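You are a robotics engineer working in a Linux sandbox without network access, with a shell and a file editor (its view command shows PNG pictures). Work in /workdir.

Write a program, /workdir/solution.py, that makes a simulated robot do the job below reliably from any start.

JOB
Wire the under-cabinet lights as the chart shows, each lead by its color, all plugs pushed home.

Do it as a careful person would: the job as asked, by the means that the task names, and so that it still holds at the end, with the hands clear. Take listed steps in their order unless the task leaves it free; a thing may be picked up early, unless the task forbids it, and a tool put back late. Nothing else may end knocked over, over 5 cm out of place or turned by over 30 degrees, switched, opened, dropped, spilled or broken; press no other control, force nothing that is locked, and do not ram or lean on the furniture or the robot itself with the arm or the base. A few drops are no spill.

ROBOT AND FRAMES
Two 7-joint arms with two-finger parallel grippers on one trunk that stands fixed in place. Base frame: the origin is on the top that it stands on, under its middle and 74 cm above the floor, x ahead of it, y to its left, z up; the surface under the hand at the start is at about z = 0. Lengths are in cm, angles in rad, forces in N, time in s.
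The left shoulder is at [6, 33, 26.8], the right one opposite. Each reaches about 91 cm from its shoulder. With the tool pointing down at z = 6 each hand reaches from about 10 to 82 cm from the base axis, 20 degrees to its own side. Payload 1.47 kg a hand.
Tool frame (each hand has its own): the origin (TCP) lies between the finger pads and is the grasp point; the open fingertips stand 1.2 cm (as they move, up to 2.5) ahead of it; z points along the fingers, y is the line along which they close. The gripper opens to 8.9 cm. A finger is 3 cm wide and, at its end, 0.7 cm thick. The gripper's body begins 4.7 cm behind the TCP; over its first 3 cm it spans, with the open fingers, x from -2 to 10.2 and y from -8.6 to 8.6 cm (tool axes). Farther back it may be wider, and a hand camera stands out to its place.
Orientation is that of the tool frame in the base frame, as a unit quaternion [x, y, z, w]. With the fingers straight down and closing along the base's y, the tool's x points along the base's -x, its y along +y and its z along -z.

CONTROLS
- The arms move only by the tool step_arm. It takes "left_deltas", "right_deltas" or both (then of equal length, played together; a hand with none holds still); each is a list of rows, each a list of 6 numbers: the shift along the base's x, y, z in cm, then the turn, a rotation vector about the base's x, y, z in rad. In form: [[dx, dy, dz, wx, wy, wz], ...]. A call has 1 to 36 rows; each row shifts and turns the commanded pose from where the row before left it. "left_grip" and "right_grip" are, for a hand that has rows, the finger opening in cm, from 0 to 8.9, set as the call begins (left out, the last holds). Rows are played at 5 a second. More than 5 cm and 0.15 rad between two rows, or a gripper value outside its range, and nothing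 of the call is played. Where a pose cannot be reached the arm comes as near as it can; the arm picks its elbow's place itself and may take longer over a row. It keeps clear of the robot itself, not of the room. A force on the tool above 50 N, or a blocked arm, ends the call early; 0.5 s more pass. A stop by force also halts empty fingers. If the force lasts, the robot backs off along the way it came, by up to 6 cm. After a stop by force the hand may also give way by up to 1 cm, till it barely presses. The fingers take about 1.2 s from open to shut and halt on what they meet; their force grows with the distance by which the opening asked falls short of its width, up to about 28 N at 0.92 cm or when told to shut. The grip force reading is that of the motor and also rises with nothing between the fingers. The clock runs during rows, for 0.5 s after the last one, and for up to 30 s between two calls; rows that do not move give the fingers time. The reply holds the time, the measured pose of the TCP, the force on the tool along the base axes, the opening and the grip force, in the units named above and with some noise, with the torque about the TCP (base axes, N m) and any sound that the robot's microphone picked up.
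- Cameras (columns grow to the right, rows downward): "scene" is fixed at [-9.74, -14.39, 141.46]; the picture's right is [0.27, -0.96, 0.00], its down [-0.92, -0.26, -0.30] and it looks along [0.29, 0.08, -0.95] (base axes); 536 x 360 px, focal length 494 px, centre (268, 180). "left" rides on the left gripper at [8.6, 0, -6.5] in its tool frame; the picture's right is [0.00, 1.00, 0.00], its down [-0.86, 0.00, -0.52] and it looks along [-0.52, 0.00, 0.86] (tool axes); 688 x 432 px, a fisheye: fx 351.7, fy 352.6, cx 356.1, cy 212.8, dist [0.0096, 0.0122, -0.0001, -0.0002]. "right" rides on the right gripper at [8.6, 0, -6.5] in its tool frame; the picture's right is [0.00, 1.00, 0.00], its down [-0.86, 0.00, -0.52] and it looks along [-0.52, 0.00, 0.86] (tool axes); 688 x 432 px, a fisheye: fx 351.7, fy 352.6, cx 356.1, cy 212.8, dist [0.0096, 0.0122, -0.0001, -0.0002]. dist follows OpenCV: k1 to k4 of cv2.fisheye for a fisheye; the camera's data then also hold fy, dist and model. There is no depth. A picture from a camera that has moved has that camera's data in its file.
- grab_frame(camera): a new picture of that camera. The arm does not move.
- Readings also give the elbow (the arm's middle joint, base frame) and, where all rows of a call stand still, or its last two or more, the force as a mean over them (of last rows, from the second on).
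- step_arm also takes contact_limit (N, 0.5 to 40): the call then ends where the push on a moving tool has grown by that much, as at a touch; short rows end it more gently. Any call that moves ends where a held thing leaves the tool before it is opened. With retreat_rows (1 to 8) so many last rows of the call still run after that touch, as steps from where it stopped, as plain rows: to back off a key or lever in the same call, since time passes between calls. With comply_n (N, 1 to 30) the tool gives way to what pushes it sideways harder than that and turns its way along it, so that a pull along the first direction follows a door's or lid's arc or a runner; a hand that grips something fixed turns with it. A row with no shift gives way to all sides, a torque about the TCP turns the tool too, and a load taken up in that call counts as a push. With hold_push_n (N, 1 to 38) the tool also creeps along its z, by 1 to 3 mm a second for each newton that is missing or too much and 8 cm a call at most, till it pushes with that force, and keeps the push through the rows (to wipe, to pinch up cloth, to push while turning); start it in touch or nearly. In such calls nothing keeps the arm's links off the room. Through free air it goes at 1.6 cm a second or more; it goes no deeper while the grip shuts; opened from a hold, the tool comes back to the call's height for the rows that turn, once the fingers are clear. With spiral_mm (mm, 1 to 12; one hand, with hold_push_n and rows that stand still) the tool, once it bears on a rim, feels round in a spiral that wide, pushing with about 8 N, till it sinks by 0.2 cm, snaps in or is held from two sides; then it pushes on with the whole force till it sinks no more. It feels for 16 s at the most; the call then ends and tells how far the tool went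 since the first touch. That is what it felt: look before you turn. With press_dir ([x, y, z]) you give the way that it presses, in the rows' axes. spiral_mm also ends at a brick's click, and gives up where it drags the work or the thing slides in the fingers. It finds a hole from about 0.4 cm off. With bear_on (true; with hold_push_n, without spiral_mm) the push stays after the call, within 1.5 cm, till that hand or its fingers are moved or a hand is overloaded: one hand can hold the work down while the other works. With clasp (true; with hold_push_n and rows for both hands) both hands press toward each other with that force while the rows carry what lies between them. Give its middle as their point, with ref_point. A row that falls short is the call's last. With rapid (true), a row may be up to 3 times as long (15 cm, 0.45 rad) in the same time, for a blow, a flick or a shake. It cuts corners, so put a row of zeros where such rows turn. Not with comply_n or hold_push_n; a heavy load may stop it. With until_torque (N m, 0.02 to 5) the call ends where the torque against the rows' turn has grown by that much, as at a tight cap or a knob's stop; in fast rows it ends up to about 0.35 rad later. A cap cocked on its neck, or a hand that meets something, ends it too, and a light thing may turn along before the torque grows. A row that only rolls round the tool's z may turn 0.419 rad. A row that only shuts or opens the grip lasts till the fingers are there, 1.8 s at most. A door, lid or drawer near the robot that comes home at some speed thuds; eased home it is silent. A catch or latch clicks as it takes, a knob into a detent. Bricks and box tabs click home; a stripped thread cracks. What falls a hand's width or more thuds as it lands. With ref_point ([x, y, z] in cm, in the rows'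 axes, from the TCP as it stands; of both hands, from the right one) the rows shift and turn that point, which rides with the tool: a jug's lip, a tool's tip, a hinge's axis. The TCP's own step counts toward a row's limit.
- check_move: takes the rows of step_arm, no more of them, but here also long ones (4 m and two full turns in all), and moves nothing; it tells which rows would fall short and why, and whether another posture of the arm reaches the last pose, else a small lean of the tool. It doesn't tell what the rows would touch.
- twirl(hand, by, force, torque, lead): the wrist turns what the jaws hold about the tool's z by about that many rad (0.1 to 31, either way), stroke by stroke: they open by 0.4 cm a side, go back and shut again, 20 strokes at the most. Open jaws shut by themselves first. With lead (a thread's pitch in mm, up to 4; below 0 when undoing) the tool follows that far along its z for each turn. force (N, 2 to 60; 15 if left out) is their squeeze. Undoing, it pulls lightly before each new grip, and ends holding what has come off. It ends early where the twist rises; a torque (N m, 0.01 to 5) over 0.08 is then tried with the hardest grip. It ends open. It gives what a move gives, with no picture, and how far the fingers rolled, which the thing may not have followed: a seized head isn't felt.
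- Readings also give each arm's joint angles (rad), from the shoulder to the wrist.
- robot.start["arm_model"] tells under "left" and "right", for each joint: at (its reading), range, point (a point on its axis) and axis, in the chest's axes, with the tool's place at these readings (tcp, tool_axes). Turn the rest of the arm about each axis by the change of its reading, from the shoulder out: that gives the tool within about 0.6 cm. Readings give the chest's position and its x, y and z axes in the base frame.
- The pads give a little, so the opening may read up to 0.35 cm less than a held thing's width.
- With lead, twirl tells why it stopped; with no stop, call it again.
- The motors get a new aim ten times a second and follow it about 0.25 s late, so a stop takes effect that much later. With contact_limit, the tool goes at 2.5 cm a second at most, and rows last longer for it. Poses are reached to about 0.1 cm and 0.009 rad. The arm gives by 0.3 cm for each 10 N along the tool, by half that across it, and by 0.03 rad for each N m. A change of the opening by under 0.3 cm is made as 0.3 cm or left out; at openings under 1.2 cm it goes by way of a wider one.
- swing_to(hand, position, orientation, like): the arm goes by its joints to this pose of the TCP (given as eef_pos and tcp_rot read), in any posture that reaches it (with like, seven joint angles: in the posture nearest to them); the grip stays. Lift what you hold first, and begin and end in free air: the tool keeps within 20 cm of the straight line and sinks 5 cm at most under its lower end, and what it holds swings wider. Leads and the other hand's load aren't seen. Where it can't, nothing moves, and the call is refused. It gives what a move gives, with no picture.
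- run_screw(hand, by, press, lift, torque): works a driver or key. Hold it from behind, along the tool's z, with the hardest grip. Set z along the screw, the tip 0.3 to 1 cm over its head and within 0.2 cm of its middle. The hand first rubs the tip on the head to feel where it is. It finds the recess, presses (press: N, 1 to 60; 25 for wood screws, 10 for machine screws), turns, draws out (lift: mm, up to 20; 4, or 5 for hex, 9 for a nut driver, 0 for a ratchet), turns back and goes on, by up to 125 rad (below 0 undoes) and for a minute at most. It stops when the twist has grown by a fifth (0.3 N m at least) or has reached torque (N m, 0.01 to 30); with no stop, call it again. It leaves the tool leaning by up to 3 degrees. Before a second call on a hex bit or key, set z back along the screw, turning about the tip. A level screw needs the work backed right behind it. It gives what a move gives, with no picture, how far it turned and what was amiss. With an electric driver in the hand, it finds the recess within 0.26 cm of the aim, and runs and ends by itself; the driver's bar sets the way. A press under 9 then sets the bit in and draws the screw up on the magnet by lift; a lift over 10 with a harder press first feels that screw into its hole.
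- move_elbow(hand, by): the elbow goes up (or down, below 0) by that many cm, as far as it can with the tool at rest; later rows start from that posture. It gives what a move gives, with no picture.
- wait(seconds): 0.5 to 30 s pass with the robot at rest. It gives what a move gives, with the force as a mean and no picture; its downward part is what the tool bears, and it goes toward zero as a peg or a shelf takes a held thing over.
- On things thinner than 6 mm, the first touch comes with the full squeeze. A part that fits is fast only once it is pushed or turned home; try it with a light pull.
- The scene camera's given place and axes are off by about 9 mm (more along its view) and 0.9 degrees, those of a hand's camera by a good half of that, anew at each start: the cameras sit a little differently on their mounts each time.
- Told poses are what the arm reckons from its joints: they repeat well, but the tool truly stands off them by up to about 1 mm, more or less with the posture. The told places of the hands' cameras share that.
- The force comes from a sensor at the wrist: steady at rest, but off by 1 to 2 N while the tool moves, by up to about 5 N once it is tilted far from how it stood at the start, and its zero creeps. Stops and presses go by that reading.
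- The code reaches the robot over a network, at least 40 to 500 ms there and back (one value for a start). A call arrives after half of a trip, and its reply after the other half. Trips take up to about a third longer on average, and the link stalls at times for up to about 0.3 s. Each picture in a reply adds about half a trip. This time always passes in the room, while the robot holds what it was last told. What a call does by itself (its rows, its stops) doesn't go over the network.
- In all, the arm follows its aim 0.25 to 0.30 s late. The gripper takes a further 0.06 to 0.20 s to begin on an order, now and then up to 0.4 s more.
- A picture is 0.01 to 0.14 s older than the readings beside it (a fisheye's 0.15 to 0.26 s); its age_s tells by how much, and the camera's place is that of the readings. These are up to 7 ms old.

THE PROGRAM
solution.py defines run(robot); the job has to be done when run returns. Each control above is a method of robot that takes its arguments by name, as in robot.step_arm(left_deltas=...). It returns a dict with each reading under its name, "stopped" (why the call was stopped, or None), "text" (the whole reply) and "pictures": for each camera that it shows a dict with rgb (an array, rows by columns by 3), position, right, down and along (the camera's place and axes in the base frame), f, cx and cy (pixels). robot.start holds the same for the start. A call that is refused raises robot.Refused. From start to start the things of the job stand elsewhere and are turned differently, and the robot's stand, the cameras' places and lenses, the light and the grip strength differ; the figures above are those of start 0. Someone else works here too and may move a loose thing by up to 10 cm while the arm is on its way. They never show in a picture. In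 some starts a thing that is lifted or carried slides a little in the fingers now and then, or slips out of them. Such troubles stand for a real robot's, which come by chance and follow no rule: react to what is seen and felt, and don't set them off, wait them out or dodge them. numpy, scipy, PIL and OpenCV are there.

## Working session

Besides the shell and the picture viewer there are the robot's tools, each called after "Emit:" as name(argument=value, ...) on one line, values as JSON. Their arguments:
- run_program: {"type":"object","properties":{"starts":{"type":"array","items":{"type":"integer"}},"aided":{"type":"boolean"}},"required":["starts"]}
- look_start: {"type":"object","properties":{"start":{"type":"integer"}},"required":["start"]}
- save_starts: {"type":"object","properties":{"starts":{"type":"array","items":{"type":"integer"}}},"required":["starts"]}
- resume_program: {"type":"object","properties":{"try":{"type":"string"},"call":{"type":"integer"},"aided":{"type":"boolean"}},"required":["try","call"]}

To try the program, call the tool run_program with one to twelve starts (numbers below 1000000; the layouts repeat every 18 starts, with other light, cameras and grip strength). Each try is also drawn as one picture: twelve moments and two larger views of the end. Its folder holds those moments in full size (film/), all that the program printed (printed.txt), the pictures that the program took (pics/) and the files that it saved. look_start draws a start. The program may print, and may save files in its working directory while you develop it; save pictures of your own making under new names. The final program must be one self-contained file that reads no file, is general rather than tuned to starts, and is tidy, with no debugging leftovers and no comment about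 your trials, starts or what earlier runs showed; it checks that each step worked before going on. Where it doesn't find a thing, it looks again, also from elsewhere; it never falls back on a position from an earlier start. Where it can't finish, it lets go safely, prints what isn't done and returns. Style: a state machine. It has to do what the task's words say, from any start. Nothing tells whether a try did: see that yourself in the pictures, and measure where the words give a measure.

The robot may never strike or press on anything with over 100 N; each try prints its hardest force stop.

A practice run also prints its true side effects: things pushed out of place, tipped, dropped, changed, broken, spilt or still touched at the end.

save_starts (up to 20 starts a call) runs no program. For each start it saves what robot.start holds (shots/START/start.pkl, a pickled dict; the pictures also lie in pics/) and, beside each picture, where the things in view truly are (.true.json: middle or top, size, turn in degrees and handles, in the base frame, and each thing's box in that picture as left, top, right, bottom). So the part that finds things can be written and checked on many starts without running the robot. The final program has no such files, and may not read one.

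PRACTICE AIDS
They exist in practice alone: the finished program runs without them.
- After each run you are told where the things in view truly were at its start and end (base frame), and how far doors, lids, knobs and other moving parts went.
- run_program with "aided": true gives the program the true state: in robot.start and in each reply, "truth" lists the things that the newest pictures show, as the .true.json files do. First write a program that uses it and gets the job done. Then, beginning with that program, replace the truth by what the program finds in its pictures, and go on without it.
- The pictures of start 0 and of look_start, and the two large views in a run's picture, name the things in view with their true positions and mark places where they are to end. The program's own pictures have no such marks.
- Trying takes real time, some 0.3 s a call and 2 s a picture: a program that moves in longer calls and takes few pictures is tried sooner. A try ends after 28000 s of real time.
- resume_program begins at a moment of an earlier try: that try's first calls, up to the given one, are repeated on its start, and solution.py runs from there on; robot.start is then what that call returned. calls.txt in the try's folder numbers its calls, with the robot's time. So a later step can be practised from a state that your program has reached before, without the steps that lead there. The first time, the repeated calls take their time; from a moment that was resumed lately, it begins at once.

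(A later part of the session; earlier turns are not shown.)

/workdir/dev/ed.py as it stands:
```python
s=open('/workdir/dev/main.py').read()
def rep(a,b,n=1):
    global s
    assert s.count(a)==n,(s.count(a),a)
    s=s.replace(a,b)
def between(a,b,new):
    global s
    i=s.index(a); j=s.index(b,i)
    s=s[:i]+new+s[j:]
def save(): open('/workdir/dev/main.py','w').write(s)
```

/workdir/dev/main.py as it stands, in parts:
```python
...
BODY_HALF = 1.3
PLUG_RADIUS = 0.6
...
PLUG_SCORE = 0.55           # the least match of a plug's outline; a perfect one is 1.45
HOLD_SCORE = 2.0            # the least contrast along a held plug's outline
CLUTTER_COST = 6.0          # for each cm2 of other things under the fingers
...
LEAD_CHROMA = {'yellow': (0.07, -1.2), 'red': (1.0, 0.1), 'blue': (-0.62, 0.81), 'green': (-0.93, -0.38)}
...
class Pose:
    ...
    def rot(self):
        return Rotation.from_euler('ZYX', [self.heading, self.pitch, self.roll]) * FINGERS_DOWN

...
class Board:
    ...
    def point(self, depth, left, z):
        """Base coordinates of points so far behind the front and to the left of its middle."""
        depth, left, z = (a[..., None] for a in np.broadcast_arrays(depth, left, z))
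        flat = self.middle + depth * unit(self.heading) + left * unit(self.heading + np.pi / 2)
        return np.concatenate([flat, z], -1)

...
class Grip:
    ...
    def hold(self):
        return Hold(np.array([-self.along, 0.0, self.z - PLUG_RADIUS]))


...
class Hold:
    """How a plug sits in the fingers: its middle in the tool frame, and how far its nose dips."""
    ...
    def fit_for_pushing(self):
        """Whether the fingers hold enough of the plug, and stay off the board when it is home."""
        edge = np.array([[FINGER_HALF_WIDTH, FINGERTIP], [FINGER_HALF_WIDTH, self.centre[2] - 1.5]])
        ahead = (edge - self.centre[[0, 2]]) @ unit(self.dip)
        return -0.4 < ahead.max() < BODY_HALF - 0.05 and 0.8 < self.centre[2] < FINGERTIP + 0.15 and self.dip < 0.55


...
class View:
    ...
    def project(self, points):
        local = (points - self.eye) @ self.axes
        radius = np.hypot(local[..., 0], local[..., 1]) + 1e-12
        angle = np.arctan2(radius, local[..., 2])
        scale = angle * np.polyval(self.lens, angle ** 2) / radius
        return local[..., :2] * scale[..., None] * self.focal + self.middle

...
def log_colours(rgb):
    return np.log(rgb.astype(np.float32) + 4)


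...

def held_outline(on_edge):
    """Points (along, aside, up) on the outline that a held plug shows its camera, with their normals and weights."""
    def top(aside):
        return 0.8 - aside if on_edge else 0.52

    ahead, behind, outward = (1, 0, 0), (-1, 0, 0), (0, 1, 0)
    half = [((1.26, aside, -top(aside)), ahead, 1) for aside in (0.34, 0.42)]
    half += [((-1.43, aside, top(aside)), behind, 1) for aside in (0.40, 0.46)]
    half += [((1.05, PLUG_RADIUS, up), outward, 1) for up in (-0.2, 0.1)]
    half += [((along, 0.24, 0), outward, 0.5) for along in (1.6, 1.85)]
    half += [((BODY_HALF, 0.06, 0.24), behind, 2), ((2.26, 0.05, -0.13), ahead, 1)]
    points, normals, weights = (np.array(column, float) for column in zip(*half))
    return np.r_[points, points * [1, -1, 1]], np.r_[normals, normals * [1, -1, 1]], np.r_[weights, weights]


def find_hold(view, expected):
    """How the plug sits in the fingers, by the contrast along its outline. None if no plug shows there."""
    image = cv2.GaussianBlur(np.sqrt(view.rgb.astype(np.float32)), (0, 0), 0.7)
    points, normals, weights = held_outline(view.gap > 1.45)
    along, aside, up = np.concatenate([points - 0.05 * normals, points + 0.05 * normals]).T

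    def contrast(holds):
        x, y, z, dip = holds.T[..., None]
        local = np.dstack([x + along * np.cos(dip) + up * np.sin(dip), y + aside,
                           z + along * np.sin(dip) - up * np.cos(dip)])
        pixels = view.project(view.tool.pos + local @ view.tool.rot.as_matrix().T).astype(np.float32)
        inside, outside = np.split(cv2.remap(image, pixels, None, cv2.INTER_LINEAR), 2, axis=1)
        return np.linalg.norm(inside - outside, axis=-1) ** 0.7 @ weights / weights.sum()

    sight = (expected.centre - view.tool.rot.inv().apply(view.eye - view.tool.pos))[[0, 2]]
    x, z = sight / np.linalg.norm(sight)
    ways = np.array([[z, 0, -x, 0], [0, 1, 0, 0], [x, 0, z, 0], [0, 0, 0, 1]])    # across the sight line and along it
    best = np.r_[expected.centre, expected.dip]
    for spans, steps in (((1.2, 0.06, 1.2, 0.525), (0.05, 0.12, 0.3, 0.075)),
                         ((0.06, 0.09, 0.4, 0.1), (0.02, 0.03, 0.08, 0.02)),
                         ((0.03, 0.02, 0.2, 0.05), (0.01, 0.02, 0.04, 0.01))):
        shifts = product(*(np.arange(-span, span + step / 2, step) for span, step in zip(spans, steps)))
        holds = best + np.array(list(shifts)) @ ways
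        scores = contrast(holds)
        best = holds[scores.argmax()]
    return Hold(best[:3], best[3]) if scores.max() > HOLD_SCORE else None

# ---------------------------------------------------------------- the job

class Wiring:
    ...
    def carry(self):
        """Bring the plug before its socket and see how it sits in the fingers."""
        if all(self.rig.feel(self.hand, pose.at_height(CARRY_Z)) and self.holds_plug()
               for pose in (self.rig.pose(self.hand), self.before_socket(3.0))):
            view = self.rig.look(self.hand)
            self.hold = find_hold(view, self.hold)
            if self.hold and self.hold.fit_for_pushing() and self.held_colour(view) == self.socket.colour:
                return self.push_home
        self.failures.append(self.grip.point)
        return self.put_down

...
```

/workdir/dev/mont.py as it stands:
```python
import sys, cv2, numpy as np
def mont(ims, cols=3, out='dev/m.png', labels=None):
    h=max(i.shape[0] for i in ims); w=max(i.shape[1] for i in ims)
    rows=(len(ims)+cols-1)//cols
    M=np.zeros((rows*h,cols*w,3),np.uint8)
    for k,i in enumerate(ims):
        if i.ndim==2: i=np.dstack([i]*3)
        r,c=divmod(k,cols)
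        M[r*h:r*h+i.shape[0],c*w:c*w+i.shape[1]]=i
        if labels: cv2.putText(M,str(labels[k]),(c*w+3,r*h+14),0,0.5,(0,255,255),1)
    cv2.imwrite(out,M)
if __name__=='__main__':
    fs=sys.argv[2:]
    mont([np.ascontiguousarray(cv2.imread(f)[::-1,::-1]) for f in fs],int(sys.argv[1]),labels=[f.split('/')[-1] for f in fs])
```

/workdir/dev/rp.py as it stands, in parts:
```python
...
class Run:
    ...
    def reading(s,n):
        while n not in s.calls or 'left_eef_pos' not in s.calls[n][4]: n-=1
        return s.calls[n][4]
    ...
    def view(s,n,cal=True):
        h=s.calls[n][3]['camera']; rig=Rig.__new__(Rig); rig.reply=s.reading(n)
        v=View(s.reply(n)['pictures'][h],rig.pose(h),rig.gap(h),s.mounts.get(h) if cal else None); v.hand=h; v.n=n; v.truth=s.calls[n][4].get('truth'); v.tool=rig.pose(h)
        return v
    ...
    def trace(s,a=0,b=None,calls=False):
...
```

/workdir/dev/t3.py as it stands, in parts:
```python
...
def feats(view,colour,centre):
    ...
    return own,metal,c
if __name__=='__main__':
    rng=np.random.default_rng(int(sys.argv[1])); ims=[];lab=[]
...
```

View /workdir/dev/m.png

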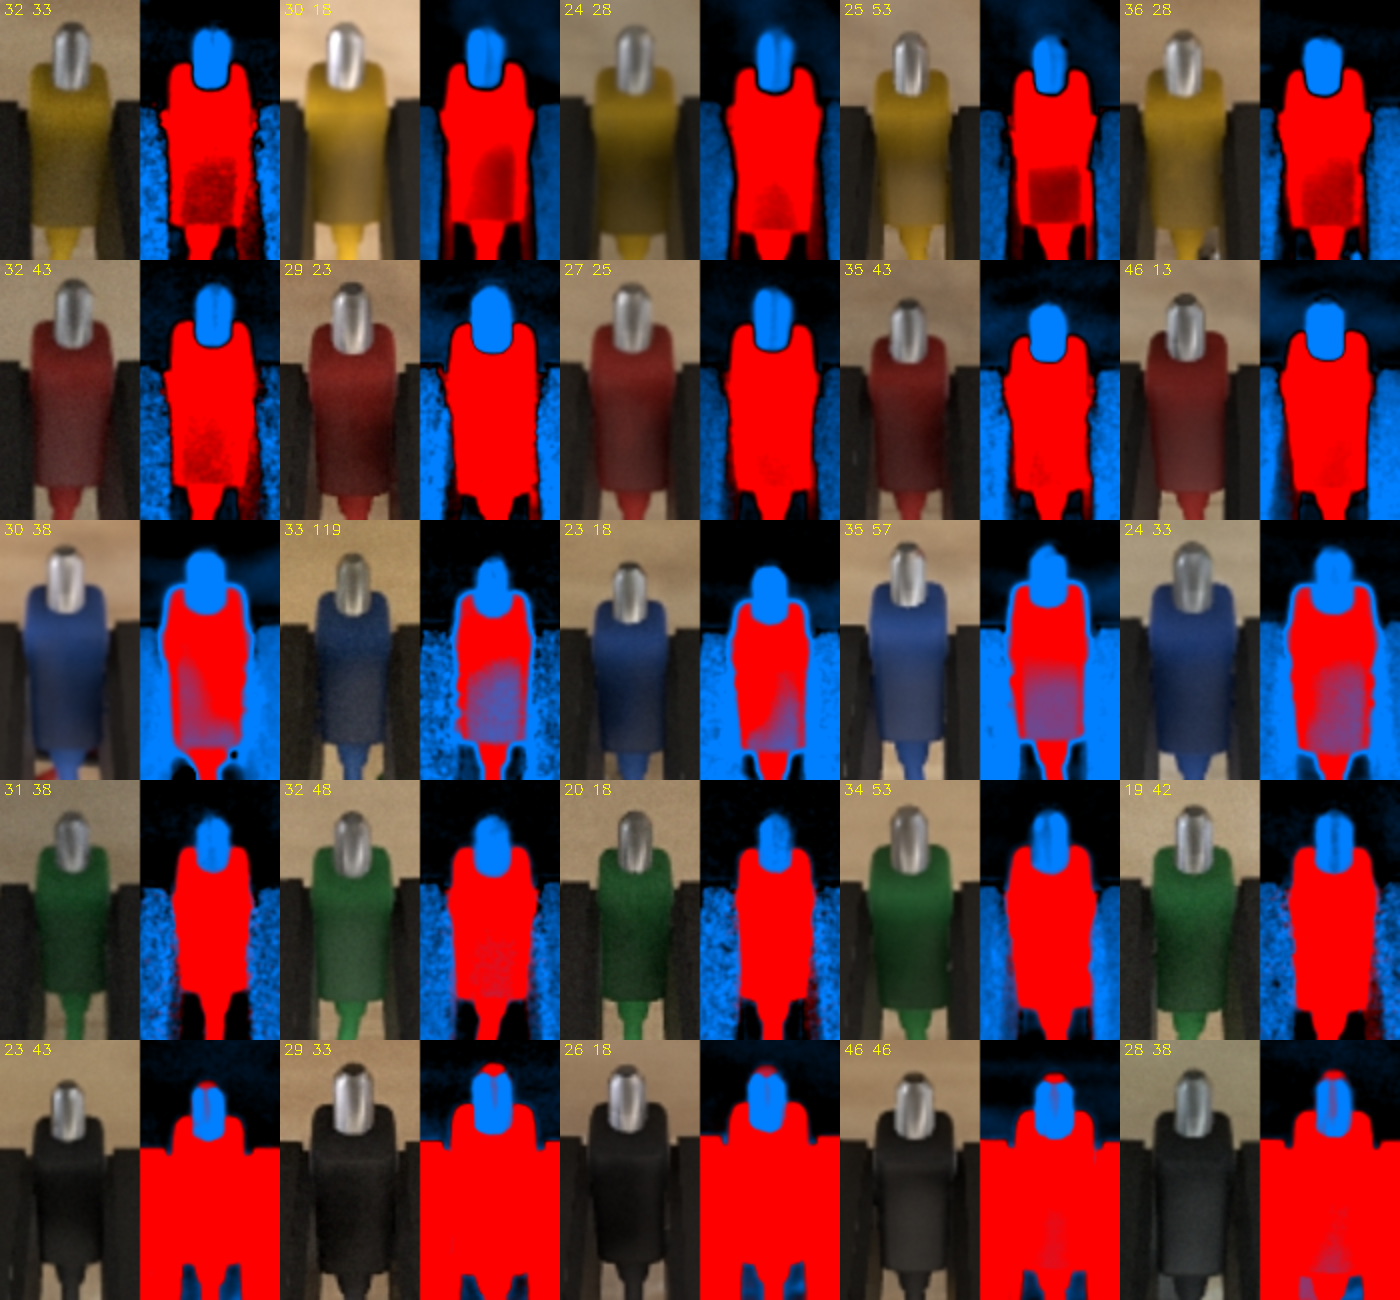

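```bash
cd /workdir && cat > dev/t4.py <<'EOF'
import sys; sys.path.insert(0,'dev')
from rp import *
from t3 import feats, D
def outline(on_edge):
    def top(aside): return 0.8 - aside if on_edge else 0.52
    ahead, behind, outward = (1, 0, 0), (-1, 0, 0), (0, 1, 0)
    half = [((1.26, aside, -top(aside)), ahead, 1, 1) for aside in (0.34, 0.42)]
    half += [((-1.43, aside, top(aside)), behind, 1, 1) for aside in (0.40, 0.46)]
    half += [((1.05, PLUG_RADIUS, up), outward, 1, 1) for up in (-0.2, 0.1)]
    half += [((along, 0.24, 0), outward, 0.5, 0) for along in (1.6, 1.85)]
    half += [((BODY_HALF, 0.06, 0.24), behind, 2, -1), ((2.26, 0.05, -0.13), ahead, 1, 0)]
    points, normals, weights, signs = (np.array(column, float) for column in zip(*half))
    return np.r_[points, points * [1, -1, 1]], np.r_[normals, normals * [1, -1, 1]], np.r_[weights, weights], np.r_[signs,signs]
def fh(view,expected,colour,K,P1,P2,W=0.14):
    image = cv2.GaussianBlur(np.sqrt(view.rgb.astype(np.float32)), (0, 0), 0.7)
    own=feats(view,colour,expected.centre)[0].astype(np.float32)
    points, normals, weights, signs = outline(view.gap > 1.45)
    def across(im,holds,by):
        along, aside, up = np.concatenate([points - by * normals, points + by * normals]).T
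        x, y, z, dip = holds.T[..., None]
        local = np.dstack([x + along * np.cos(dip) + up * np.sin(dip), y + aside, z + along * np.sin(dip) - up * np.cos(dip)])
        pixels = view.project(view.tool.pos + local @ view.tool.rot.as_matrix().T).astype(np.float32)
        return np.subtract(*np.split(cv2.remap(im, pixels, None, cv2.INTER_LINEAR), 2, axis=1))
    e=np.r_[expected.centre, expected.dip]
    def contrast(holds):
        a=np.linalg.norm(across(image,holds,0.05), axis=-1) ** 0.7 @ weights / weights.sum()
        b=across(own,holds,W)@(weights*signs)/np.abs(weights*signs).sum()
        return a,b,a+K*b-P1*np.abs(holds[:,2]-e[2])-P2*np.abs(holds[:,3]-e[3])
    sight = (expected.centre - view.tool.rot.inv().apply(view.eye - view.tool.pos))[[0, 2]]
    x, z = sight / np.linalg.norm(sight)
    ways = np.array([[z, 0, -x, 0], [0, 1, 0, 0], [x, 0, z, 0], [0, 0, 0, 1]])
    best = e
    for spans, steps in (((1.2, 0.06, 1.2, 0.525), (0.05, 0.12, 0.3, 0.075)),
                         ((0.06, 0.09, 0.4, 0.1), (0.02, 0.03, 0.08, 0.02)),
                         ((0.03, 0.02, 0.2, 0.05), (0.01, 0.02, 0.04, 0.01))):
        shifts = product(*(np.arange(-span, span + step / 2, step) for span, step in zip(spans, steps)))
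        holds = best + np.array(list(shifts)) @ ways
        a,b,scores = contrast(holds); k=scores.argmax()
        best = holds[k]
    return Hold(best[:3], best[3]),a[k],b[k]
tip=lambda c,d:c+2.3*np.array([np.cos(d),0,np.sin(d)])
def ev(K,P1,P2,W=0.14,show=False):
    E=[]
    for d,i,c,v,nom,tr,ph in D:
        if abs(tr[2]-nom[2])>1: continue
        h,a,b=fh(v,Hold(nom),c,K,P1,P2,W); e=tip(h.centre,h.dip)-tip(tr,ph)
        E.append([e@[np.cos(ph),0,np.sin(ph)],e[1],e@[-np.sin(ph),0,np.cos(ph)],np.degrees(h.dip-ph),a,b,ph>.1])
        if show and (abs(E[-1][2])>.17 or abs(E[-1][3])>5 or b<.6): print(d,i,c,np.array(E[-1]),round(np.degrees(ph)))
    E=np.array(E)
    for name,F in (('flat',E[E[:,6]==0]),('dip',E[E[:,6]==1])):
        print(K,P1,P2,W,name,'med',np.median(F[:,:4],0),'sd',F[:,:4].std(0),'max',np.abs(F[:,:4]).max(0),'min a,b',F[:,4:6].min(0))
if __name__=='__main__':
    for p in eval(sys.argv[1]): ev(*p)
EOF
time python dev/t4.py "[(0,0,0),(3,0,0),(3,0.5,0.5),(3,1,0.5),(1.5,0.5,0.5)]"
```

```text
0 0 0 0.14 flat med [-0.01 -0.    0.04 -0.23] sd [0.1  0.06 0.12 4.25] max [ 0.69  0.18  0.81 37.8 ] min a,b [2.18 0.34]
0 0 0 0.14 dip med [ 0.07 -0.05 -0.01  0.17] sd [0.05 0.04 0.08 0.7 ] max [0.13 0.12 0.18 1.32] min a,b [2.58 0.74]
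3 0 0 0.14 flat med [ 0.   -0.    0.01 -0.46] sd [0.08 0.06 0.1  0.7 ] max [0.31 0.18 0.27 2.73] min a,b [2.18 0.74]
3 0 0 0.14 dip med [ 0.05 -0.05 -0.01  0.17] sd [0.04 0.04 0.09 1.12] max [0.12 0.12 0.35 5.22] min a,b [2.35 0.74]
3 0.5 0.5 0.14 flat med [-0.01 -0.    0.02 -0.44] sd [0.07 0.06 0.07 0.67] max [0.23 0.18 0.25 1.95] min a,b [2.15 0.73]
3 0.5 0.5 0.14 dip med [ 0.04 -0.05  0.06  0.89] sd [0.04 0.04 0.09 1.16] max [0.12 0.13 0.36 4.65] min a,b [2.33 0.74]
3 1 0.5 0.14 flat med [-0.01 -0.    0.02 -0.45] sd [0.08 0.06 0.08 0.81] max [0.23 0.18 0.33 2.52] min a,b [2.16 0.72]
3 1 0.5 0.14 dip med [-0.   -0.06  0.14  1.6 ] sd [0.06 0.04 0.16 2.07] max [ 0.23  0.13  0.92 11.51] min a,b [2.22 0.75]
1.5 0.5 0.5 0.14 flat med [-0.01 -0.    0.03 -0.33] sd [0.07 0.06 0.07 0.7 ] max [0.23 0.18 0.24 1.95] min a,b [2.16 0.71]
1.5 0.5 0.5 0.14 dip med [ 0.04 -0.05  0.03  0.54] sd [0.04 0.04 0.08 0.92] max [0.12 0.13 0.22 2.38] min a,b [2.54 0.74]
real	3m51.978s
user	3m23.956s
sys	0m35.795s
```

```bash
cd /workdir && cat > /tmp/e1.py <<'EOF'
import sys; sys.path.insert(0,'/workdir/dev')
from ed import *
import ed
between('def held_outline(on_edge):','# ---------------------------------------------------------------- the job','''def held_outline(on_edge):
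    """The outline that a held plug shows its camera: points (along, aside, up), normals, weights and sides.

    The side is 1 where the plug's colour lies inside the outline, -1 where it lies outside, and 0 at the bare pin.
    """
    def top(aside):
        return 0.8 - aside if on_edge else 0.52

    ahead, behind, outward = (1, 0, 0), (-1, 0, 0), (0, 1, 0)
    half = [((1.26, aside, -top(aside)), ahead, 1, 1) for aside in (0.34, 0.42)]
    half += [((-1.43, aside, top(aside)), behind, 1, 1) for aside in (0.40, 0.46)]
    half += [((1.05, PLUG_RADIUS, up), outward, 1, 1) for up in (-0.2, 0.1)]
    half += [((along, 0.24, 0), outward, 0.5, 0) for along in (1.6, 1.85)]
    half += [((BODY_HALF, 0.06, 0.24), behind, 2, -1), ((2.26, 0.05, -0.13), ahead, 1, 0)]
    points, normals, weights, sides = (np.array(column * 2, float) for column in zip(*half))
    points[len(half):, 1] *= -1
    normals[len(half):, 1] *= -1
    return points, normals, weights / weights.sum(), sides


def colour_share(view, colour, point):
    """How much each pixel looks like a lead of this colour (0 to 1), against the bench that shows beyond point."""
    column, row = view.project(point).astype(int)
    colours = cv2.GaussianBlur(log_colours(view.rgb), (0, 0), 0.7)
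    contrast = colours - np.median(colours[row - 110:row - 10, column - 100:column + 100], axis=(0, 1))
    if colour == 'black':
        return np.clip(-contrast.mean(-1) / 0.9 - 0.1, 0, 1)
    lead = np.array(LEAD_CHROMA[colour], np.float32)
    share = (contrast[..., [0, 2]] - contrast[..., [1]]) @ lead / (lead @ lead)
    return np.clip(2 * share - (0.8 if colour == 'blue' else 0.1), 0, 1)


def find_hold(view, colour, expected):
    """How a plug sits in the fingers, by the edges along its outline. None if no plug of this colour shows there."""
    image = cv2.GaussianBlur(np.sqrt(view.rgb.astype(np.float32)), (0, 0), 0.7)
    share = colour_share(view, colour, view.tool.pos + view.tool.rot.apply(expected.centre))
    points, normals, weights, sides = held_outline(view.gap > 1.45)

    def step_across(layer, holds, width):
        along, aside, up = np.concatenate([points - width * normals, points + width * normals]).T
        x, y, z, dip = holds.T[..., None]
        local = np.dstack([x + along * np.cos(dip) + up * np.sin(dip), y + aside,
                           z + along * np.sin(dip) - up * np.cos(dip)])
        pixels = view.project(view.tool.pos + local @ view.tool.rot.as_matrix().T).astype(np.float32)
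        return np.subtract(*np.split(cv2.remap(layer, pixels, None, cv2.INTER_LINEAR), 2, axis=1))

    sight = (expected.centre - view.tool.rot.inv().apply(view.eye - view.tool.pos))[[0, 2]]
    x, z = sight / np.linalg.norm(sight)
    ways = np.array([[z, 0, -x, 0], [0, 1, 0, 0], [x, 0, z, 0], [0, 0, 0, 1]])    # across the sight line and along it
    best = likely = np.r_[expected.centre, expected.dip]
    for spans, steps in (((1.2, 0.06, 1.2, 0.525), (0.05, 0.12, 0.3, 0.075)),
                         ((0.06, 0.09, 0.4, 0.1), (0.02, 0.03, 0.08, 0.02)),
                         ((0.03, 0.02, 0.2, 0.05), (0.01, 0.02, 0.04, 0.01))):
        shifts = product(*(np.arange(-span, span + step / 2, step) for span, step in zip(spans, steps)))
        holds = best + np.array(list(shifts)) @ ways
        sharpness = np.linalg.norm(step_across(image, holds, 0.05), axis=-1) ** 0.7 @ weights
        agreement = step_across(share, holds, 0.14) @ (weights * sides)
        index = np.argmax(sharpness + 2.5 * agreement - 0.4 * np.abs(holds - likely)[:, 2:].sum(1))
        best = holds[index]
    return Hold(best[:3] * [1, 0, 1], best[3]) if agreement[index] > HOLD_SCORE else None


''')
rep('HOLD_SCORE = 2.0            # the least contrast along a held plug\'s outline','HOLD_SCORE = 0.4            # the least agreement of a held plug\'s outline with its colour; a perfect one is 0.8')
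rep('self.hold = find_hold(view, self.hold)','self.hold = find_hold(view, self.plug.colour, self.grip.hold())')
save()
EOF
python /tmp/e1.py && cat > dev/t2.py <<'EOF'
import sys; sys.path.insert(0,'dev')
from rp import *
D=pickle.load(open('dev/held2.pkl','rb')); E=[]
tip=lambda c,d:c+2.3*np.array([np.cos(d),0,np.sin(d)])
for d,i,c,v,nom,tr,ph in D:
    t=time.time(); h=find_hold(v,c,Hold(nom)); t=time.time()-t
    if h is None: print(d,i,c,'None',tr-nom); continue
    e=tip(h.centre,h.dip)-tip(tr,ph); E.append([e@[np.cos(ph),0,np.sin(ph)],e[1],e@[-np.sin(ph),0,np.cos(ph)],np.degrees(h.dip-ph)])
    if not h.fit_for_pushing() or abs(E[-1][2])>.18: print(d,i,c,round(v.gap,2),h.centre,round(np.degrees(h.dip)),h.fit_for_pushing(),np.array(E[-1]),round(t,2))
E=np.array(E); print(np.median(E,0),E.std(0),np.abs(E).max(0))
EOF
python dev/t2.py
```

```text
010_start3 159 blue 1.25 [ 0.66 -0.    1.8 ] 13 True [-0.03  0.02  0.18  1.89] 0.15
010_start3 187 blue 1.25 [ 0.77 -0.    2.06] 9 True [-0.02  0.04  0.18  1.17] 0.14
010_start3 201 blue None [ 0.39 -0.05 -2.8 ]
010_start3 250 blue 1.25 [ 1.16 -0.    1.91] 7 True [-0.02 -0.02  0.22  1.88] 0.14
012_start24 58 blue 1.24 [ 0.78 -0.    2.71] 6 False [ 0.06  0.07  0.   -0.96] 0.15
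012_start25 33 black 1.24 [0.47 0.   2.22] 1 True [-0.16 -0.08  0.23  0.48] 0.15
014_start27 50 green 1.25 [ 0.65 -0.    2.09] 0 True [-0.06 -0.04  0.21  0.77] 0.15
014_start36 59 yellow 1.24 [ 0.96 -0.    1.78] -11 True [ 0.24 -0.06 -0.18 -1.  ] 0.14
[-0.   -0.    0.02 -0.24] [0.07 0.05 0.07 0.75] [0.24 0.15 0.23 1.95]
```

```bash
cd /workdir && python - <<'EOF'
import sys; sys.path.insert(0,'dev')
from rp import *
r=Run('014_start33'); r.trace(5)
EOF
```

```text
5 survey [53-56] approach right red [38.   -9.83] h0.17 sc1.23 ->y-12.9 firm -0.6 z2.70 c0.01
6 approach [56-58] grasp right red [38.   -9.83] h0.17 sc1.23 ->y-12.9 firm -0.6 z2.70 c0.01
7 grasp [58-62] carry 
8 carry [62-65] push_home 
9 push_home [65-72] survey 
10 survey [72-75] approach right red [36.9  -3.89] h0.17 sc1.25 ->y-3.2 firm -0.6 z2.70 c0.04
11 approach [75-77] grasp right red [36.9  -3.89] h0.17 sc1.25 ->y-3.2 firm -0.6 z2.70 c0.04
12 grasp [77-82] carry 
13 carry [82-85] push_home 
14 push_home [85-93] survey 
15 survey [93-96] approach left black [30.9   9.41] h0.38 sc1.09 ->y9.2 firm -0.6 z2.70 c0.03
16 approach [96-98] grasp left black [30.9   9.41] h0.38 sc1.09 ->y9.2 firm -0.6 z2.70 c0.03
17 grasp [98-103] carry 
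18 carry [103-106] push_home 
19 push_home [106-113] survey 
20 survey [113-116] approach left yellow [30.   25.33] h0.64 sc1.19 ->y29.4 firm -0.6 z2.70 c0.04
21 approach [116-118] grasp left yellow [30.   25.33] h0.64 sc1.19 ->y29.4 firm -0.6 z2.70 c0.04
22 grasp [118-122] carry 
23 carry [122-125] push_home 
24 push_home [125-130] put_down 
25 put_down [130-137] survey 
26 survey [137-140] approach left yellow [40.8  30.98] h-0.03 sc1.08 ->y29.4 firm -0.6 z2.70 c0.02
27 approach [140-144] grasp left yellow [40.8  30.98] h-0.03 sc1.08 ->y29.4 firm -0.6 z2.70 c0.02
28 grasp [144-149] carry 
29 carry [149-150] put_down 
30 put_down [150-157] survey 
31 survey [157-160] approach left yellow [40.8  31.01] h-0.03 sc1.10 ->y29.4 firm -0.6 z2.70 c0.02
32 approach [160-164] grasp left yellow [40.8  31.01] h-0.03 sc1.10 ->y29.4 firm -0.6 z2.70 c0.52
33 grasp [164-168] carry 
34 carry [168-169] put_down 
35 put_down [169-176] survey 
36 survey [176-179] approach left yellow [40.8  30.96] h-0.06 sc1.08 ->y29.4 firm -0.6 z2.70 c0.02
37 approach [179-183] grasp left yellow [40.8  30.96] h-0.06 sc1.08 ->y29.4 firm -0.6 z2.70 c1.02
38 grasp [183-187] carry 
39 carry [187-188] put_down 
40 put_down [188-195] survey 
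41 survey [195-198] approach left yellow [40.8 31. ] h-0.03 sc1.11 ->y29.4 firm -0.6 z2.70 c0.02
42 approach [198-202] grasp left yellow [40.8 31. ] h-0.03 sc1.11 ->y29.4 body -2.0 z2.70 c1.22
43 grasp [202-210] survey 
44 survey [210-213] approach left yellow [40.8  31.06] h-0.03 sc1.12 ->y29.4 firm -0.6 z2.70 c0.02
45 approach [213-217] grasp left yellow [40.8  31.06] h-0.03 sc1.12 ->y29.4 firm -0.6 z2.70 c1.52
46 grasp [217-222] carry 
47 carry [222-223] put_down 
48 put_down [223-230] survey 
49 survey [230-233] approach left yellow [40.8 31. ] h-0.06 sc1.10 ->y29.4 firm -0.6 z2.70 c0.02
50 approach [233-237] grasp left yellow [40.8 31. ] h-0.06 sc1.10 ->y29.4 body -2.0 z2.70 c1.72
51 grasp [237-246] survey 
52 survey [246-249] approach left yellow [40.8  31.07] h-0.03 sc1.11 ->y29.4 firm -0.6 z2.70 c0.02
53 approach [249-253] grasp left yellow [40.8  31.07] h-0.03 sc1.11 ->y29.4 cord -3.3 z2.65 c1.76
54 grasp [253-257] pull_clear 
55 pull_clear [257-262] survey 
56 survey [262-265] approach left yellow [40.8  31.09] h-0.03 sc1.11 ->y29.4 firm -0.6 z2.70 c0.02
57 approach [265-269] grasp left yellow [40.8  31.09] h-0.03 sc1.11 ->y29.4 cord -3.3 z2.65 c1.76
58 grasp [269-273] pull_clear 
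59 pull_clear [273-278] survey 
60 survey [278-281] approach left yellow [40.8  31.02] h-0.03 sc1.12 ->y29.4 firm -0.6 z2.70 c0.02
61 approach [281-285] grasp left yellow [40.8  31.02] h-0.03 sc1.12 ->y29.4 cord -3.3 z2.65 c1.76
62 grasp [285-289] pull_clear 
63 pull_clear [289-294] survey 
64 survey [294-297] approach right blue [ 35.   -19.21] h0.52 sc1.20 ->y0.8 firm -0.6 z2.70 c0.05
65 approach [297-299] grasp right blue [ 35.   -19.21] h0.52 sc1.20 ->y0.8 firm -0.6 z2.70 c0.05
66 grasp [299-304] carry 
67 carry [304-307] push_home 
68 push_home [307-314] survey 
69 survey [314-317] approach right green [ 32.2  -39.63] h5.44 sc1.17 ->y-35.3 firm -0.6 z2.70 c0.04
70 approach [317-319] grasp right green [ 32.2  -39.63] h5.44 sc1.17 ->y-35.3 firm -0.6 z2.70 c0.04
71 grasp [319-323] carry 
72 carry [323-326] push_home 
73 push_home [326-334] survey 
74 survey [334-337] approach left black [28.7 15.3] h0.64 sc1.11 ->y19.4 firm -0.6 z2.70 c0.03
75 approach [337-339] grasp left black [28.7 15.3] h0.64 sc1.11 ->y19.4 firm -0.6 z2.70 c0.03
76 grasp [339-344] carry 
77 carry [344-347] push_home 
78 push_home [347-355] survey 
79 survey [355-358] approach left yellow [34.5  19.94] h5.88 sc1.06 ->y5.0 firm -0.7 z3.05 c0.69
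80 approach [358-360] grasp left yellow [34.5  19.94] h5.88 sc1.06 ->y5.0 cord -3.8 z2.65 c1.81
81 grasp [360-364] pull_clear 
82 pull_clear [364-369] survey 
83 survey [369-372] approach left yellow [28.6  19.68] h5.67 sc1.12 ->y5.0 firm -0.7 z3.05 c0.72
84 approach [372-374] grasp left yellow [28.6  19.68] h5.67 sc1.12 ->y5.0 body -2.0 z2.70 c1.61
85 grasp [374-378] pull_clear 
86 pull_clear [378-379] put_down 
87 put_down [379-386] survey 
88 survey [386-389] approach left yellow [38.9  28.85] h0.06 sc1.19 ->y29.4 firm -0.6 z2.70 c0.02
89 approach [389-391] grasp left yellow [38.9  28.85] h0.06 sc1.19 ->y29.4 firm -0.6 z2.70 c0.02
90 grasp [391-396] carry 
91 carry [396-399] push_home 
92 push_home [399-406] survey 
93 survey [406-409] approach left yellow [31.8  14.49] h5.82 sc1.26 ->y5.0 firm -0.6 z2.70 c0.04
94 approach [409-411] grasp left yellow [31.8  14.49] h5.82 sc1.26 ->y5.0 firm -0.6 z2.70 c0.04
95 grasp [411-415] carry 
96 carry [415-418] push_home 
97 push_home [418-425] survey 
98 survey [425-428] approach right green [ 36.5  -25.27] h5.36 sc1.27 ->y-26.0 firm -0.7 z3.05 c1.64
99 approach [428-430] grasp right green [ 36.5  -25.27] h5.36 sc1.27 ->y-26.0 cord -3.8 z2.65 c1.78
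100 grasp [430-435] pull_clear 
101 pull_clear [435-440] survey 
102 survey [440-443] approach right green [ 31.4  -23.34] h5.93 sc1.26 ->y-26.0 firm -0.7 z3.05 c1.27
103 approach [443-445] grasp right green [ 31.4  -23.34] h5.93 sc1.26 ->y-26.0 cord -3.3 z2.65 c1.88
104 grasp [445-450] pull_clear 
105 pull_clear [450-455] survey 
106 survey [455-458] approach right blue [ 33.3  -18.87] h-0.12 sc1.17 ->y-21.8 body 0.4 z2.70 c1.22
107 approach [458-460] grasp right blue [ 33.3  -18.87] h-0.12 sc1.17 ->y-21.8 body 0.4 z2.70 c1.22
108 grasp [460-465] pull_clear 
109 pull_clear [465-466] put_down 
110 put_down [466-473] survey 
111 survey [473-476] approach right blue [ 36.7  -17.85] h0.03 sc1.28 ->y-21.8 body 0.4 z2.70 c1.21
112 approach [476-478] grasp right blue [ 36.7  -17.85] h0.03 sc1.28 ->y-21.8 body 0.4 z2.70 c1.21
113 grasp [478-483] pull_clear 
114 pull_clear [483-483] put_down 
115 put_down [483-491] survey 
116 survey [491-494] approach right blue [ 35.2  -23.63] h-0.03 sc1.16 ->y-21.8 firm -0.6 z2.70 c0.02
117 approach [494-496] grasp right blue [ 35.2  -23.63] h-0.03 sc1.16 ->y-21.8 firm -0.6 z2.70 c0.15
118 grasp [496-501] carry 
119 carry [501-504] push_home 
120 push_home [504-511] survey 
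121 survey [511-514] approach right green [ 37.5  -23.89] h5.67 sc1.09 ->y-26.0 cord -4.8 z2.65 c1.94
122 approach [514-516] grasp right green [ 37.5  -23.89] h5.67 sc1.09 ->y-26.0 cord -5.3 z2.65 c2.38
123 grasp [516-524] survey 
124 survey [524-524] finish 
125 finish [524-525] None 
```

```bash
cd /workdir && python - <<'EOF'
import sys; sys.path.insert(0,'dev')
from rp import *
r=Run('014_start33'); r.trace(23,30,True)
for n in range(125,138):
    T=[t for t in r.calls[n][4].get('truth') or [] if t['name']=='yellow plug' and t['centre'][1]>25]
    print(n,[(t['centre'],t.get('tilt'),t.get('yaw')) for t in T])
print(r.calls[128][4]['text'][:900])
print(r.calls[129][4]['text'][:900])
r.trace(121,124,True)
EOF
```

```text
23 carry [122-125] push_home 
      123 294.6 [29.33, 24.78, 8.01] gap 1.24 F [0.4, 0.1, -0.1]  
      124 299.4 [36.69, 29.42, 7.98] gap 1.24 F [0.4, -0.3, 0.2]  
24 push_home [125-130] put_down 
      126 302.4 [37.05, 29.42, 5.45] gap 1.24 F [0.6, -0.2, 0.0]  
      127 304.6 [39.11, 29.47, 5.4] gap 1.24 F [0.1, 0.0, 0.3]  
      128 316.1 [40.68, 29.53, 5.58] gap 1.24 F [-0.8, 0.0, 0.0] stopped in row 4 (left hand): it sank and bears again, or is 
      129 318.1 [40.63, 29.53, 5.55] gap 1.24 F [-0.5, -0.4, 1.2] stopped in row 6 (left hand): the force on the tool changed  
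      130 319.4 [40.64, 29.55, 5.55] gap 1.24 F [0.2, -0.2, 0.4] stopped in row 2 (left hand): the force on the tool changed  
25 put_down [130-137] survey 
      131 320.7 [40.63, 29.55, 5.55] gap 1.24 F [-0.2, -0.2, 0.3] stopped in row 1 (left hand): the force on the tool changed  
      132 322.0 [40.63, 29.55, 5.55] gap 1.24 F [-0.1, -0.2, 0.3] stopped in row 1 (left hand): the force on the tool changed  
      133 323.3 [40.63, 29.55, 5.54] gap 1.24 F [-0.1, -0.2, 0.3] stopped in row 2 (left hand): the force on the tool changed  
      134 325.7 [40.63, 29.56, 5.54] gap 2.44 F [0.4, 0.0, 0.1]  
      135 328.0 [40.65, 29.56, 8.01] gap 2.44 F [0.1, 0.0, 0.4]  
      136 330.3 [40.64, 29.55, 8.0] gap 4.52 F [0.2, -0.1, 0.2]  
      137 332.3 [40.62, 29.54, 11.08] gap 4.52 F [0.4, 0.0, -0.1]  
26 survey [137-140] approach left yellow [40.8  30.98] h-0.03 sc1.08 ->y29.4 firm -0.6 z2.70 c0.02
      138 336.3 [32.33, 14.64, 23.02] gap 4.52 F [0.4, -0.1, 0.2]  
27 approach [140-144] grasp left yellow [40.8  30.98] h-0.03 sc1.08 ->y29.4 firm -0.6 z2.70 c0.02
      141 342.6 [37.21, 30.99, 10.14] gap 4.52 F [0.4, -0.2, 0.4]  
      143 345.1 [35.8, 29.51, 10.05] gap 4.52 F [0.4, -0.1, 0.1]  
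28 grasp [144-149] carry 
      145 348.5 [35.81, 29.52, 10.05] gap 2.24 F [0.3, -0.2, 0.2]  
      146 351.8 [39.25, 29.52, 6.55] gap 2.24 F [0.4, 0.0, 0.2]  
      147 353.4 [39.32, 29.67, 6.48] gap 2.24 F [0.4, 0.0, 0.2]  
      148 356.7 [39.14, 29.7, 2.73] gap 2.24 F [0.1, -0.2, 0.1]  
      149 359.1 [39.14, 29.68, 2.73] gap 1.2 F [0.2, -1.7, 0.3]  
29 carry [149-150] put_down 
      150 360.4 [39.14, 29.67, 2.74] gap 1.2 F [0.2, -1.2, 0.2] stopped in row 1 (left hand): the force on the tool changed  
125 [([37.3, 29.4, 5.9], 90, -90.0)]
126 [([37.7, 29.4, 3.3], 88, -90.0)]
127 [([39.7, 29.4, 3.3], 88, -90.0)]
128 [([41.0, 29.5, 3.4], 83, -92.0)]
129 [([41.0, 29.5, 3.4], 84, -92.0)]
130 [([41.0, 29.5, 3.4], 84, -92.0)]
131 [([40.9, 29.5, 3.4], 84, -91.0)]
132 [([40.9, 29.5, 3.4], 84, -91.0)]
133 [([40.9, 29.5, 3.4], 84, -92.0)]
134 [([40.9, 29.5, 3.3], 88, -91.0)]
135 [([40.9, 29.5, 3.3], 88, -91.0)]
136 [([40.9, 29.5, 3.3], 88, -91.0)]
137 [([40.9, 29.5, 3.3], 88, -91.0)]
time_s: 316.1
left_eef_pos: [40.68, 29.53, 5.58]
left_tcp_rot: [0.996, -0.016, -0.084, -0.011]
left_contact_force: [-0.8, 0.0, 0.0]
left_mean force: [-9.5, -0.81, 1.55]
left_moment: [0.05, 0.0, 0.03]
left_finger_gap: 1.24
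left_grip_force: 28.3
left_joint angles: [-0.459, 0.051, 0.559, 2.529, -0.051, 0.738, 0.108]
left_elbow: [12.61, 33.09, 55.81]
right_eef_pos: [30.05, -56.02, 26.0]
right_tcp_rot: [1.0, 0.003, 0.002, -0.001]
right_contact_force: [-0.5, -0.1, 0.3]
right_mean force: [-0.39, -0.09, 0.38]
right_moment: [0.01, -0.07, -0.03]
right_finger_gap: 4.52
right_grip_force: 0.0
right_joint angles: [-0.641, -0.492, -0.106, 2.41, -0.049, 1.222, -0.723]
right_elbow: [-1.8, -27.89, 55.1]
left joints allow a turn about the tool's z of: [3.142, -2.967]
the left tool went since the first touch: [0.89, 0.05, 0.21]
chest position: [0.01, -0.01, 26.81]
chest axes: [[1.0, 0.0, 0.0], [0.0, 1.0, 0.
time_s: 318.1
left_eef_pos: [40.63, 29.53, 5.55]
left_tcp_rot: [0.997, -0.015, -0.076, -0.011]
left_contact_force: [-0.5, -0.4, 1.2]
left_moment: [0.04, -0.09, -0.02]
left_finger_gap: 1.24
left_grip_force: 28.1
left_joint angles: [-0.456, 0.038, 0.555, 2.545, -0.044, 0.717, 0.105]
left_elbow: [12.21, 33.0, 55.91]
right_eef_pos: [30.04, -56.02, 26.0]
right_tcp_rot: [1.0, 0.003, 0.002, -0.001]
right_contact_force: [-0.6, -0.2, 0.4]
right_moment: [0.03, -0.08, -0.03]
right_finger_gap: 4.52
right_grip_force: 0.2
right_joint angles: [-0.641, -0.492, -0.106, 2.41, -0.049, 1.222, -0.723]
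right_elbow: [-1.8, -27.89, 55.1]
left joints allow a turn about the tool's z of: [3.142, -2.967]
chest position: [0.01, -0.01, 26.81]
chest axes: [[1.0, 0.0, 0.0], [0.0, 1.0, 0.0], [0.0, 0.0, 1.0]]
stopped in row 6 (left hand): the force on the tool changed by as much as was asked; the commanded pose now lies 
121 survey [511-514] approach right green [ 37.5  -23.89] h5.67 sc1.09 ->y-26.0 cord -4.8 z2.65 c1.94
      512 1246.8 [32.33, -19.42, 22.97] gap 4.52 F [0.3, 0.0, 0.9]  
122 approach [514-516] grasp right green [ 37.5  -23.89] h5.67 sc1.09 ->y-26.0 cord -5.3 z2.65 c2.38
      515 1252.5 [34.01, -21.19, 14.33] gap 4.52 F [-0.5, 0.3, 0.5]  
123 grasp [516-524] survey 
      517 1256.0 [34.01, -21.2, 14.33] gap 1.44 F [-0.4, 0.1, 0.8]  
      518 1260.6 [33.05, -20.45, 6.47] gap 1.44 F [-0.1, 0.3, 0.8]  
      519 1262.1 [33.24, -20.34, 6.48] gap 1.44 F [-0.3, -0.1, 0.5]  
      520 1265.3 [33.15, -20.33, 2.85] gap 1.44 F [-0.4, -0.1, 2.7] stopped in row 12 (right hand): the force on the tool change 
      521 1267.5 [33.15, -20.33, 2.86] gap 2.64 F [0.2, 0.4, 1.4]  
      522 1269.9 [33.16, -20.33, 5.33] gap 2.64 F [-0.4, -0.1, 0.5]  
      523 1272.3 [33.15, -20.33, 5.31] gap 4.56 F [-0.4, 0.0, 0.4]  
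      524 1274.4 [33.14, -20.37, 11.03] gap 4.56 F [-0.4, 0.5, 0.6]  
```

```bash
cd /workdir && cat dev/ps.py; cat dev/exp1.py; python - <<'EOF'
import sys; sys.path.insert(0,'dev')
from rp import *
import re
for d in sorted(glob.glob('runs/01[24]_*')):
    r=Run(d)
    for n,c in r.calls.items():
        if 'spiral_mm' in c[3]:
            dt=c[4]['time_s']-r.reading(n-1)['time_s']
            if dt>7 or not c[4].get('heard'):
                h='left' if 'left_deltas' in c[3] else 'right'
                a=np.array(r.reading(n-1)[h+'_eef_pos']); b=np.array(c[4][h+'_eef_pos'])
                t=c[4]['text']; m=[l for l in t.split('\n') if 'spiral' in l or 'first touch' in l or 'felt' in l]
                print(d[-7:],n,h[0],round(dt,1),c[4].get('heard'),'d',b-a,'F',c[4][h+'_contact_force'],'|',(m[0][:150] if m else t[:100]))
EOF
```

```text
import sys,re; sys.path.insert(0,'dev')
from hs import *
REL=np.array([32.5,22.5,12.3,8.1,3.9,-.3,-10,-18.9,-23.1,-32.5])
rows=[]
for d in sys.argv[1:]:
    for r,i,n,w,nom,tr in holds(d):
        nx=r.states[i+1]
        if nx[1]!='push_home' or tr is None: continue
        yc=round(np.mean([s.pos[1] for s in w.sockets])-REL.mean()); ys=(yc+REL)[np.abs(yc+REL-w.socket.pos[1]).argmin()]
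        for k in range(nx[2]+1,nx[3]+1):
            if 'spiral_mm' in r.calls[k][3]:
                q=r.calls[k][4]; w.rig.reply=r.reading(k-1); p=w.rig.pose(w.hand); t=p.pos+p.rot.apply(tip(tr))
                w.rig.reply=q; p2=w.rig.pose(w.hand)
                went=re.search(r'first touch: (.*)',q['text'])
                rows.append((q['time_s']-r.reading(k-1)['time_s'],d[-7:],k,w.hand[0],round(distance(p.pos[:2],SHOULDER[w.hand])),np.array([t[1]-ys,t[2]-3.2]),np.degrees([p.pitch+tr.dip,p2.pitch-p.pitch,p.heading,p2.heading]).round(),went and went.group(1),q.get('heard'),np.array(r.reading(k-1)[w.hand+'_joint angles'])[[1,2,3,5]]))
rows.sort(key=lambda x:-x[0])
for x in rows[:13]: print(round(x[0],1),*x[1:])
A=np.array([x[5] for x in rows[13:]]); print(len(rows),'rest',A.mean(0),A.std(0),A.min(0),A.max(0),np.mean([x[6] for x in rows[13:]],0))

import re
np.set_printoptions(precision=2, suppress=True, linewidth=200)
def run(robot):
    rig=Rig(robot); h='right'; sock=np.array([42.4,-4.1,3.2]); global PUSH_SAG
    def truth():
        T=robot.grab_frame(camera=h)['truth']; p=rig.pose(h)
        t=min((t for t in T if t['name']=='blue plug'),key=lambda t:distance(t['centre'],p.pos))
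        return Hold(p.rot.inv().apply(np.array(t['centre'])-p.pos)*[1,0,1],np.radians(90-t['tilt'])-p.pitch)
    Z=[[0.]*6]
    for mode in ('spiral','rows','comply'):
      for PUSH_SAG in (0.05,0.0):
        out=[]
        for dy,dz in ((0,-.3),(.12,-.15),(0,0),(.12,.15),(0,.3)):
            hold=truth(); at=lambda g:hold.pose(sock+[-g,dy,dz],0.)
            rig.settle(h,at(.45)); t0=rig.reply['time_s']
            if mode=='spiral': rig.push(h,0.)
            elif mode=='rows': rig.call(robot.step_arm,right_deltas=[[.12,0,0,0,0,0]]*24,contact_limit=26)
            else: rig.call(robot.step_arm,right_deltas=[[.12,0,0,0,0,0]]*24,contact_limit=26,comply_n=3)
            q=rig.reply; p=rig.pose(h)
            out.append(f"{dz:+.2f}:{'S' if rig.heard('snap') else '-'} {q['time_s']-t0:.0f}s x{p.pos[0]-at(-1).pos[0]:+.1f} p{np.degrees(p.pitch-at(0).pitch):.0f} F{np.linalg.norm(q['right_contact_force']):.0f}")
            rig.move({h:rig.pose(h).advanced(-1.8)},25,.25); rig.move({h:at(2.0)})
            if not 1<rig.gap(h)<1.8: print('lost',out); return
        print(mode,PUSH_SAG,' | '.join(out),hold.centre,round(np.degrees(hold.dip)))
start20 188 l 17.9 None d [ 1.09 -0.13  0.11] F [-5.8, -0.3, -12.8] | the left tool went since the first touch: [0.36, -0.02, 0.19]
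start23 226 l 8.7 snap d [ 1.4   0.1  -0.03] F [-1.5, -0.2, 0.1] | the left tool went since the first touch: [0.76, -0.01, 0.09]
start24 88 r 13.1 snap d [ 1.68 -0.16  0.33] F [-1.9, 0.1, -0.2] | the right tool went since the first touch: [0.97, -0.11, 0.34]
start24 185 r 9.2 snap d [1.56 0.05 0.07] F [-1.7, 0.0, 0.0] | the right tool went since the first touch: [0.88, 0.06, 0.18]
start24 204 l 8.8 snap d [ 1.41 -0.05  0.09] F [-2.2, -1.4, 1.1] | the left tool went since the first touch: [0.88, 0.06, 0.2]
start24 254 r 17.6 None d [ 1.13 -0.07  0.38] F [-6.7, 2.7, -5.3] | the right tool went since the first touch: [0.46, 0.07, 0.44]
start26 129 r 3.7 None d [ 1.32 -0.04 -0.1 ] F [3.6, 0.7, -4.0] | the right tool went since the first touch: [0.66, -0.05, -0.03]
start29 123 r 12.0 snap d [ 1.62 -0.08  0.18] F [-1.6, 0.1, 0.4] | the right tool went since the first touch: [0.92, -0.03, 0.24]
start24 88 r 10.8 snap d [1.62 0.   0.11] F [-1.6, 0.2, 0.3] | the right tool went since the first touch: [0.89, 0.01, 0.15]
start24 167 r 8.9 snap d [ 1.61 -0.03  0.09] F [-2.3, -0.2, 0.1] | the right tool went since the first touch: [0.91, 0.03, 0.15]
start26 225 r 17.8 None d [1.19 0.07 0.1 ] F [-14.2, -0.1, 3.1] | the right tool went since the first touch: [0.44, 0.06, -0.03]
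start26 269 r 7.3 snap d [1.74 0.   0.26] F [-3.2, 0.0, -0.5] | the right tool went since the first touch: [0.95, -0.01, 0.19]
start27 129 l 13.4 None d [ 1.4  -0.07  0.28] F [-1.1, 0.0, 0.0] | the left tool went since the first touch: [0.69, -0.07, 0.37]
start27 195 l 7.2 snap d [ 1.58  0.01 -0.11] F [-2.7, -0.1, 0.7] | the left tool went since the first touch: [0.83, -0.03, -0.02]
start27 235 r 8.8 snap d [ 1.55  0.05 -0.16] F [-1.0, 0.3, -0.2] | the right tool went since the first touch: [0.82, -0.01, -0.02]
start30 246 l 14.6 None d [ 0.56  0.04 -0.74] F [-1.7, 0.0, -0.5] | the left tool went since the first touch: [0.23, 0.11, -0.64]
start32 164 l 9.9 snap d [1.56 0.07 0.11] F [-2.7, 0.3, 1.0] | the left tool went since the first touch: [0.95, -0.01, 0.14]
start32 221 r 9.8 snap d [1.51 0.06 0.07] F [-1.6, -1.0, -0.3] | the right tool went since the first touch: [0.86, 0.04, 0.16]
start32 240 r 17.8 None d [ 1.09  0.23 -0.02] F [-11.1, -0.8, 0.3] | the right tool went since the first touch: [0.43, 0.14, 0.02]
start33 68 r 7.2 snap d [1.63 0.08 0.07] F [-2.6, -1.5, 0.1] | the right tool went since the first touch: [0.82, 0.02, 0.13]
start33 128 l 11.5 None d [1.57 0.06 0.18] F [-0.8, 0.0, 0.0] | the left tool went since the first touch: [0.89, 0.05, 0.21]
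start33 330 r 10.2 snap d [ 1.58 -0.13  0.  ] F [-2.5, -0.4, 0.7] | the right tool went since the first touch: [0.83, 0.02, 0.12]
start33 351 l 9.5 snap d [1.49 0.19 0.09] F [-1.7, -0.5, 1.1] | the left tool went since the first touch: [0.84, 0.05, 0.17]
start33 507 r 9.9 snap d [1.67 0.03 0.16] F [-3.4, -0.5, 0.4] | the right tool went since the first touch: [0.84, 0.06, 0.17]
start34 145 r 17.6 snap d [ 1.35  0.09 -0.17] F [-5.8, -3.1, 4.1] | the right tool went since the first touch: [0.67, 0.08, -0.05]
start34 264 l 17.4 None d [0.95 0.2  0.24] F [-5.9, -0.7, -5.4] | the left tool went since the first touch: [0.4, 0.13, 0.24]
start36 147 l 17.8 None d [ 0.82  0.01 -0.41] F [-6.3, 6.3, -10.9] | the left tool went since the first touch: [0.14, -0.04, -0.16]
start36 174 l 18.0 None d [ 1.15 -0.25  0.43] F [-8.9, 3.1, 0.8] | the left tool went since the first touch: [-0.02, -0.22, 0.55]
start36 222 l 8.4 None d [ 0.87  0.26 -0.27] F [-0.3, -1.2, -1.0] | the left tool went since the first touch: [0.17, 0.18, -0.08]
start46 107 l 7.3 snap d [ 1.58 -0.04  0.25] F [-2.0, -0.3, 0.6] | the left tool went since the first touch: [0.91, 0.01, 0.22]
start46 276 r 10.1 snap d [1.61 0.11 0.22] F [-1.6, -0.3, 0.9] | the right tool went since the first touch: [0.89, 0.12, 0.22]
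```

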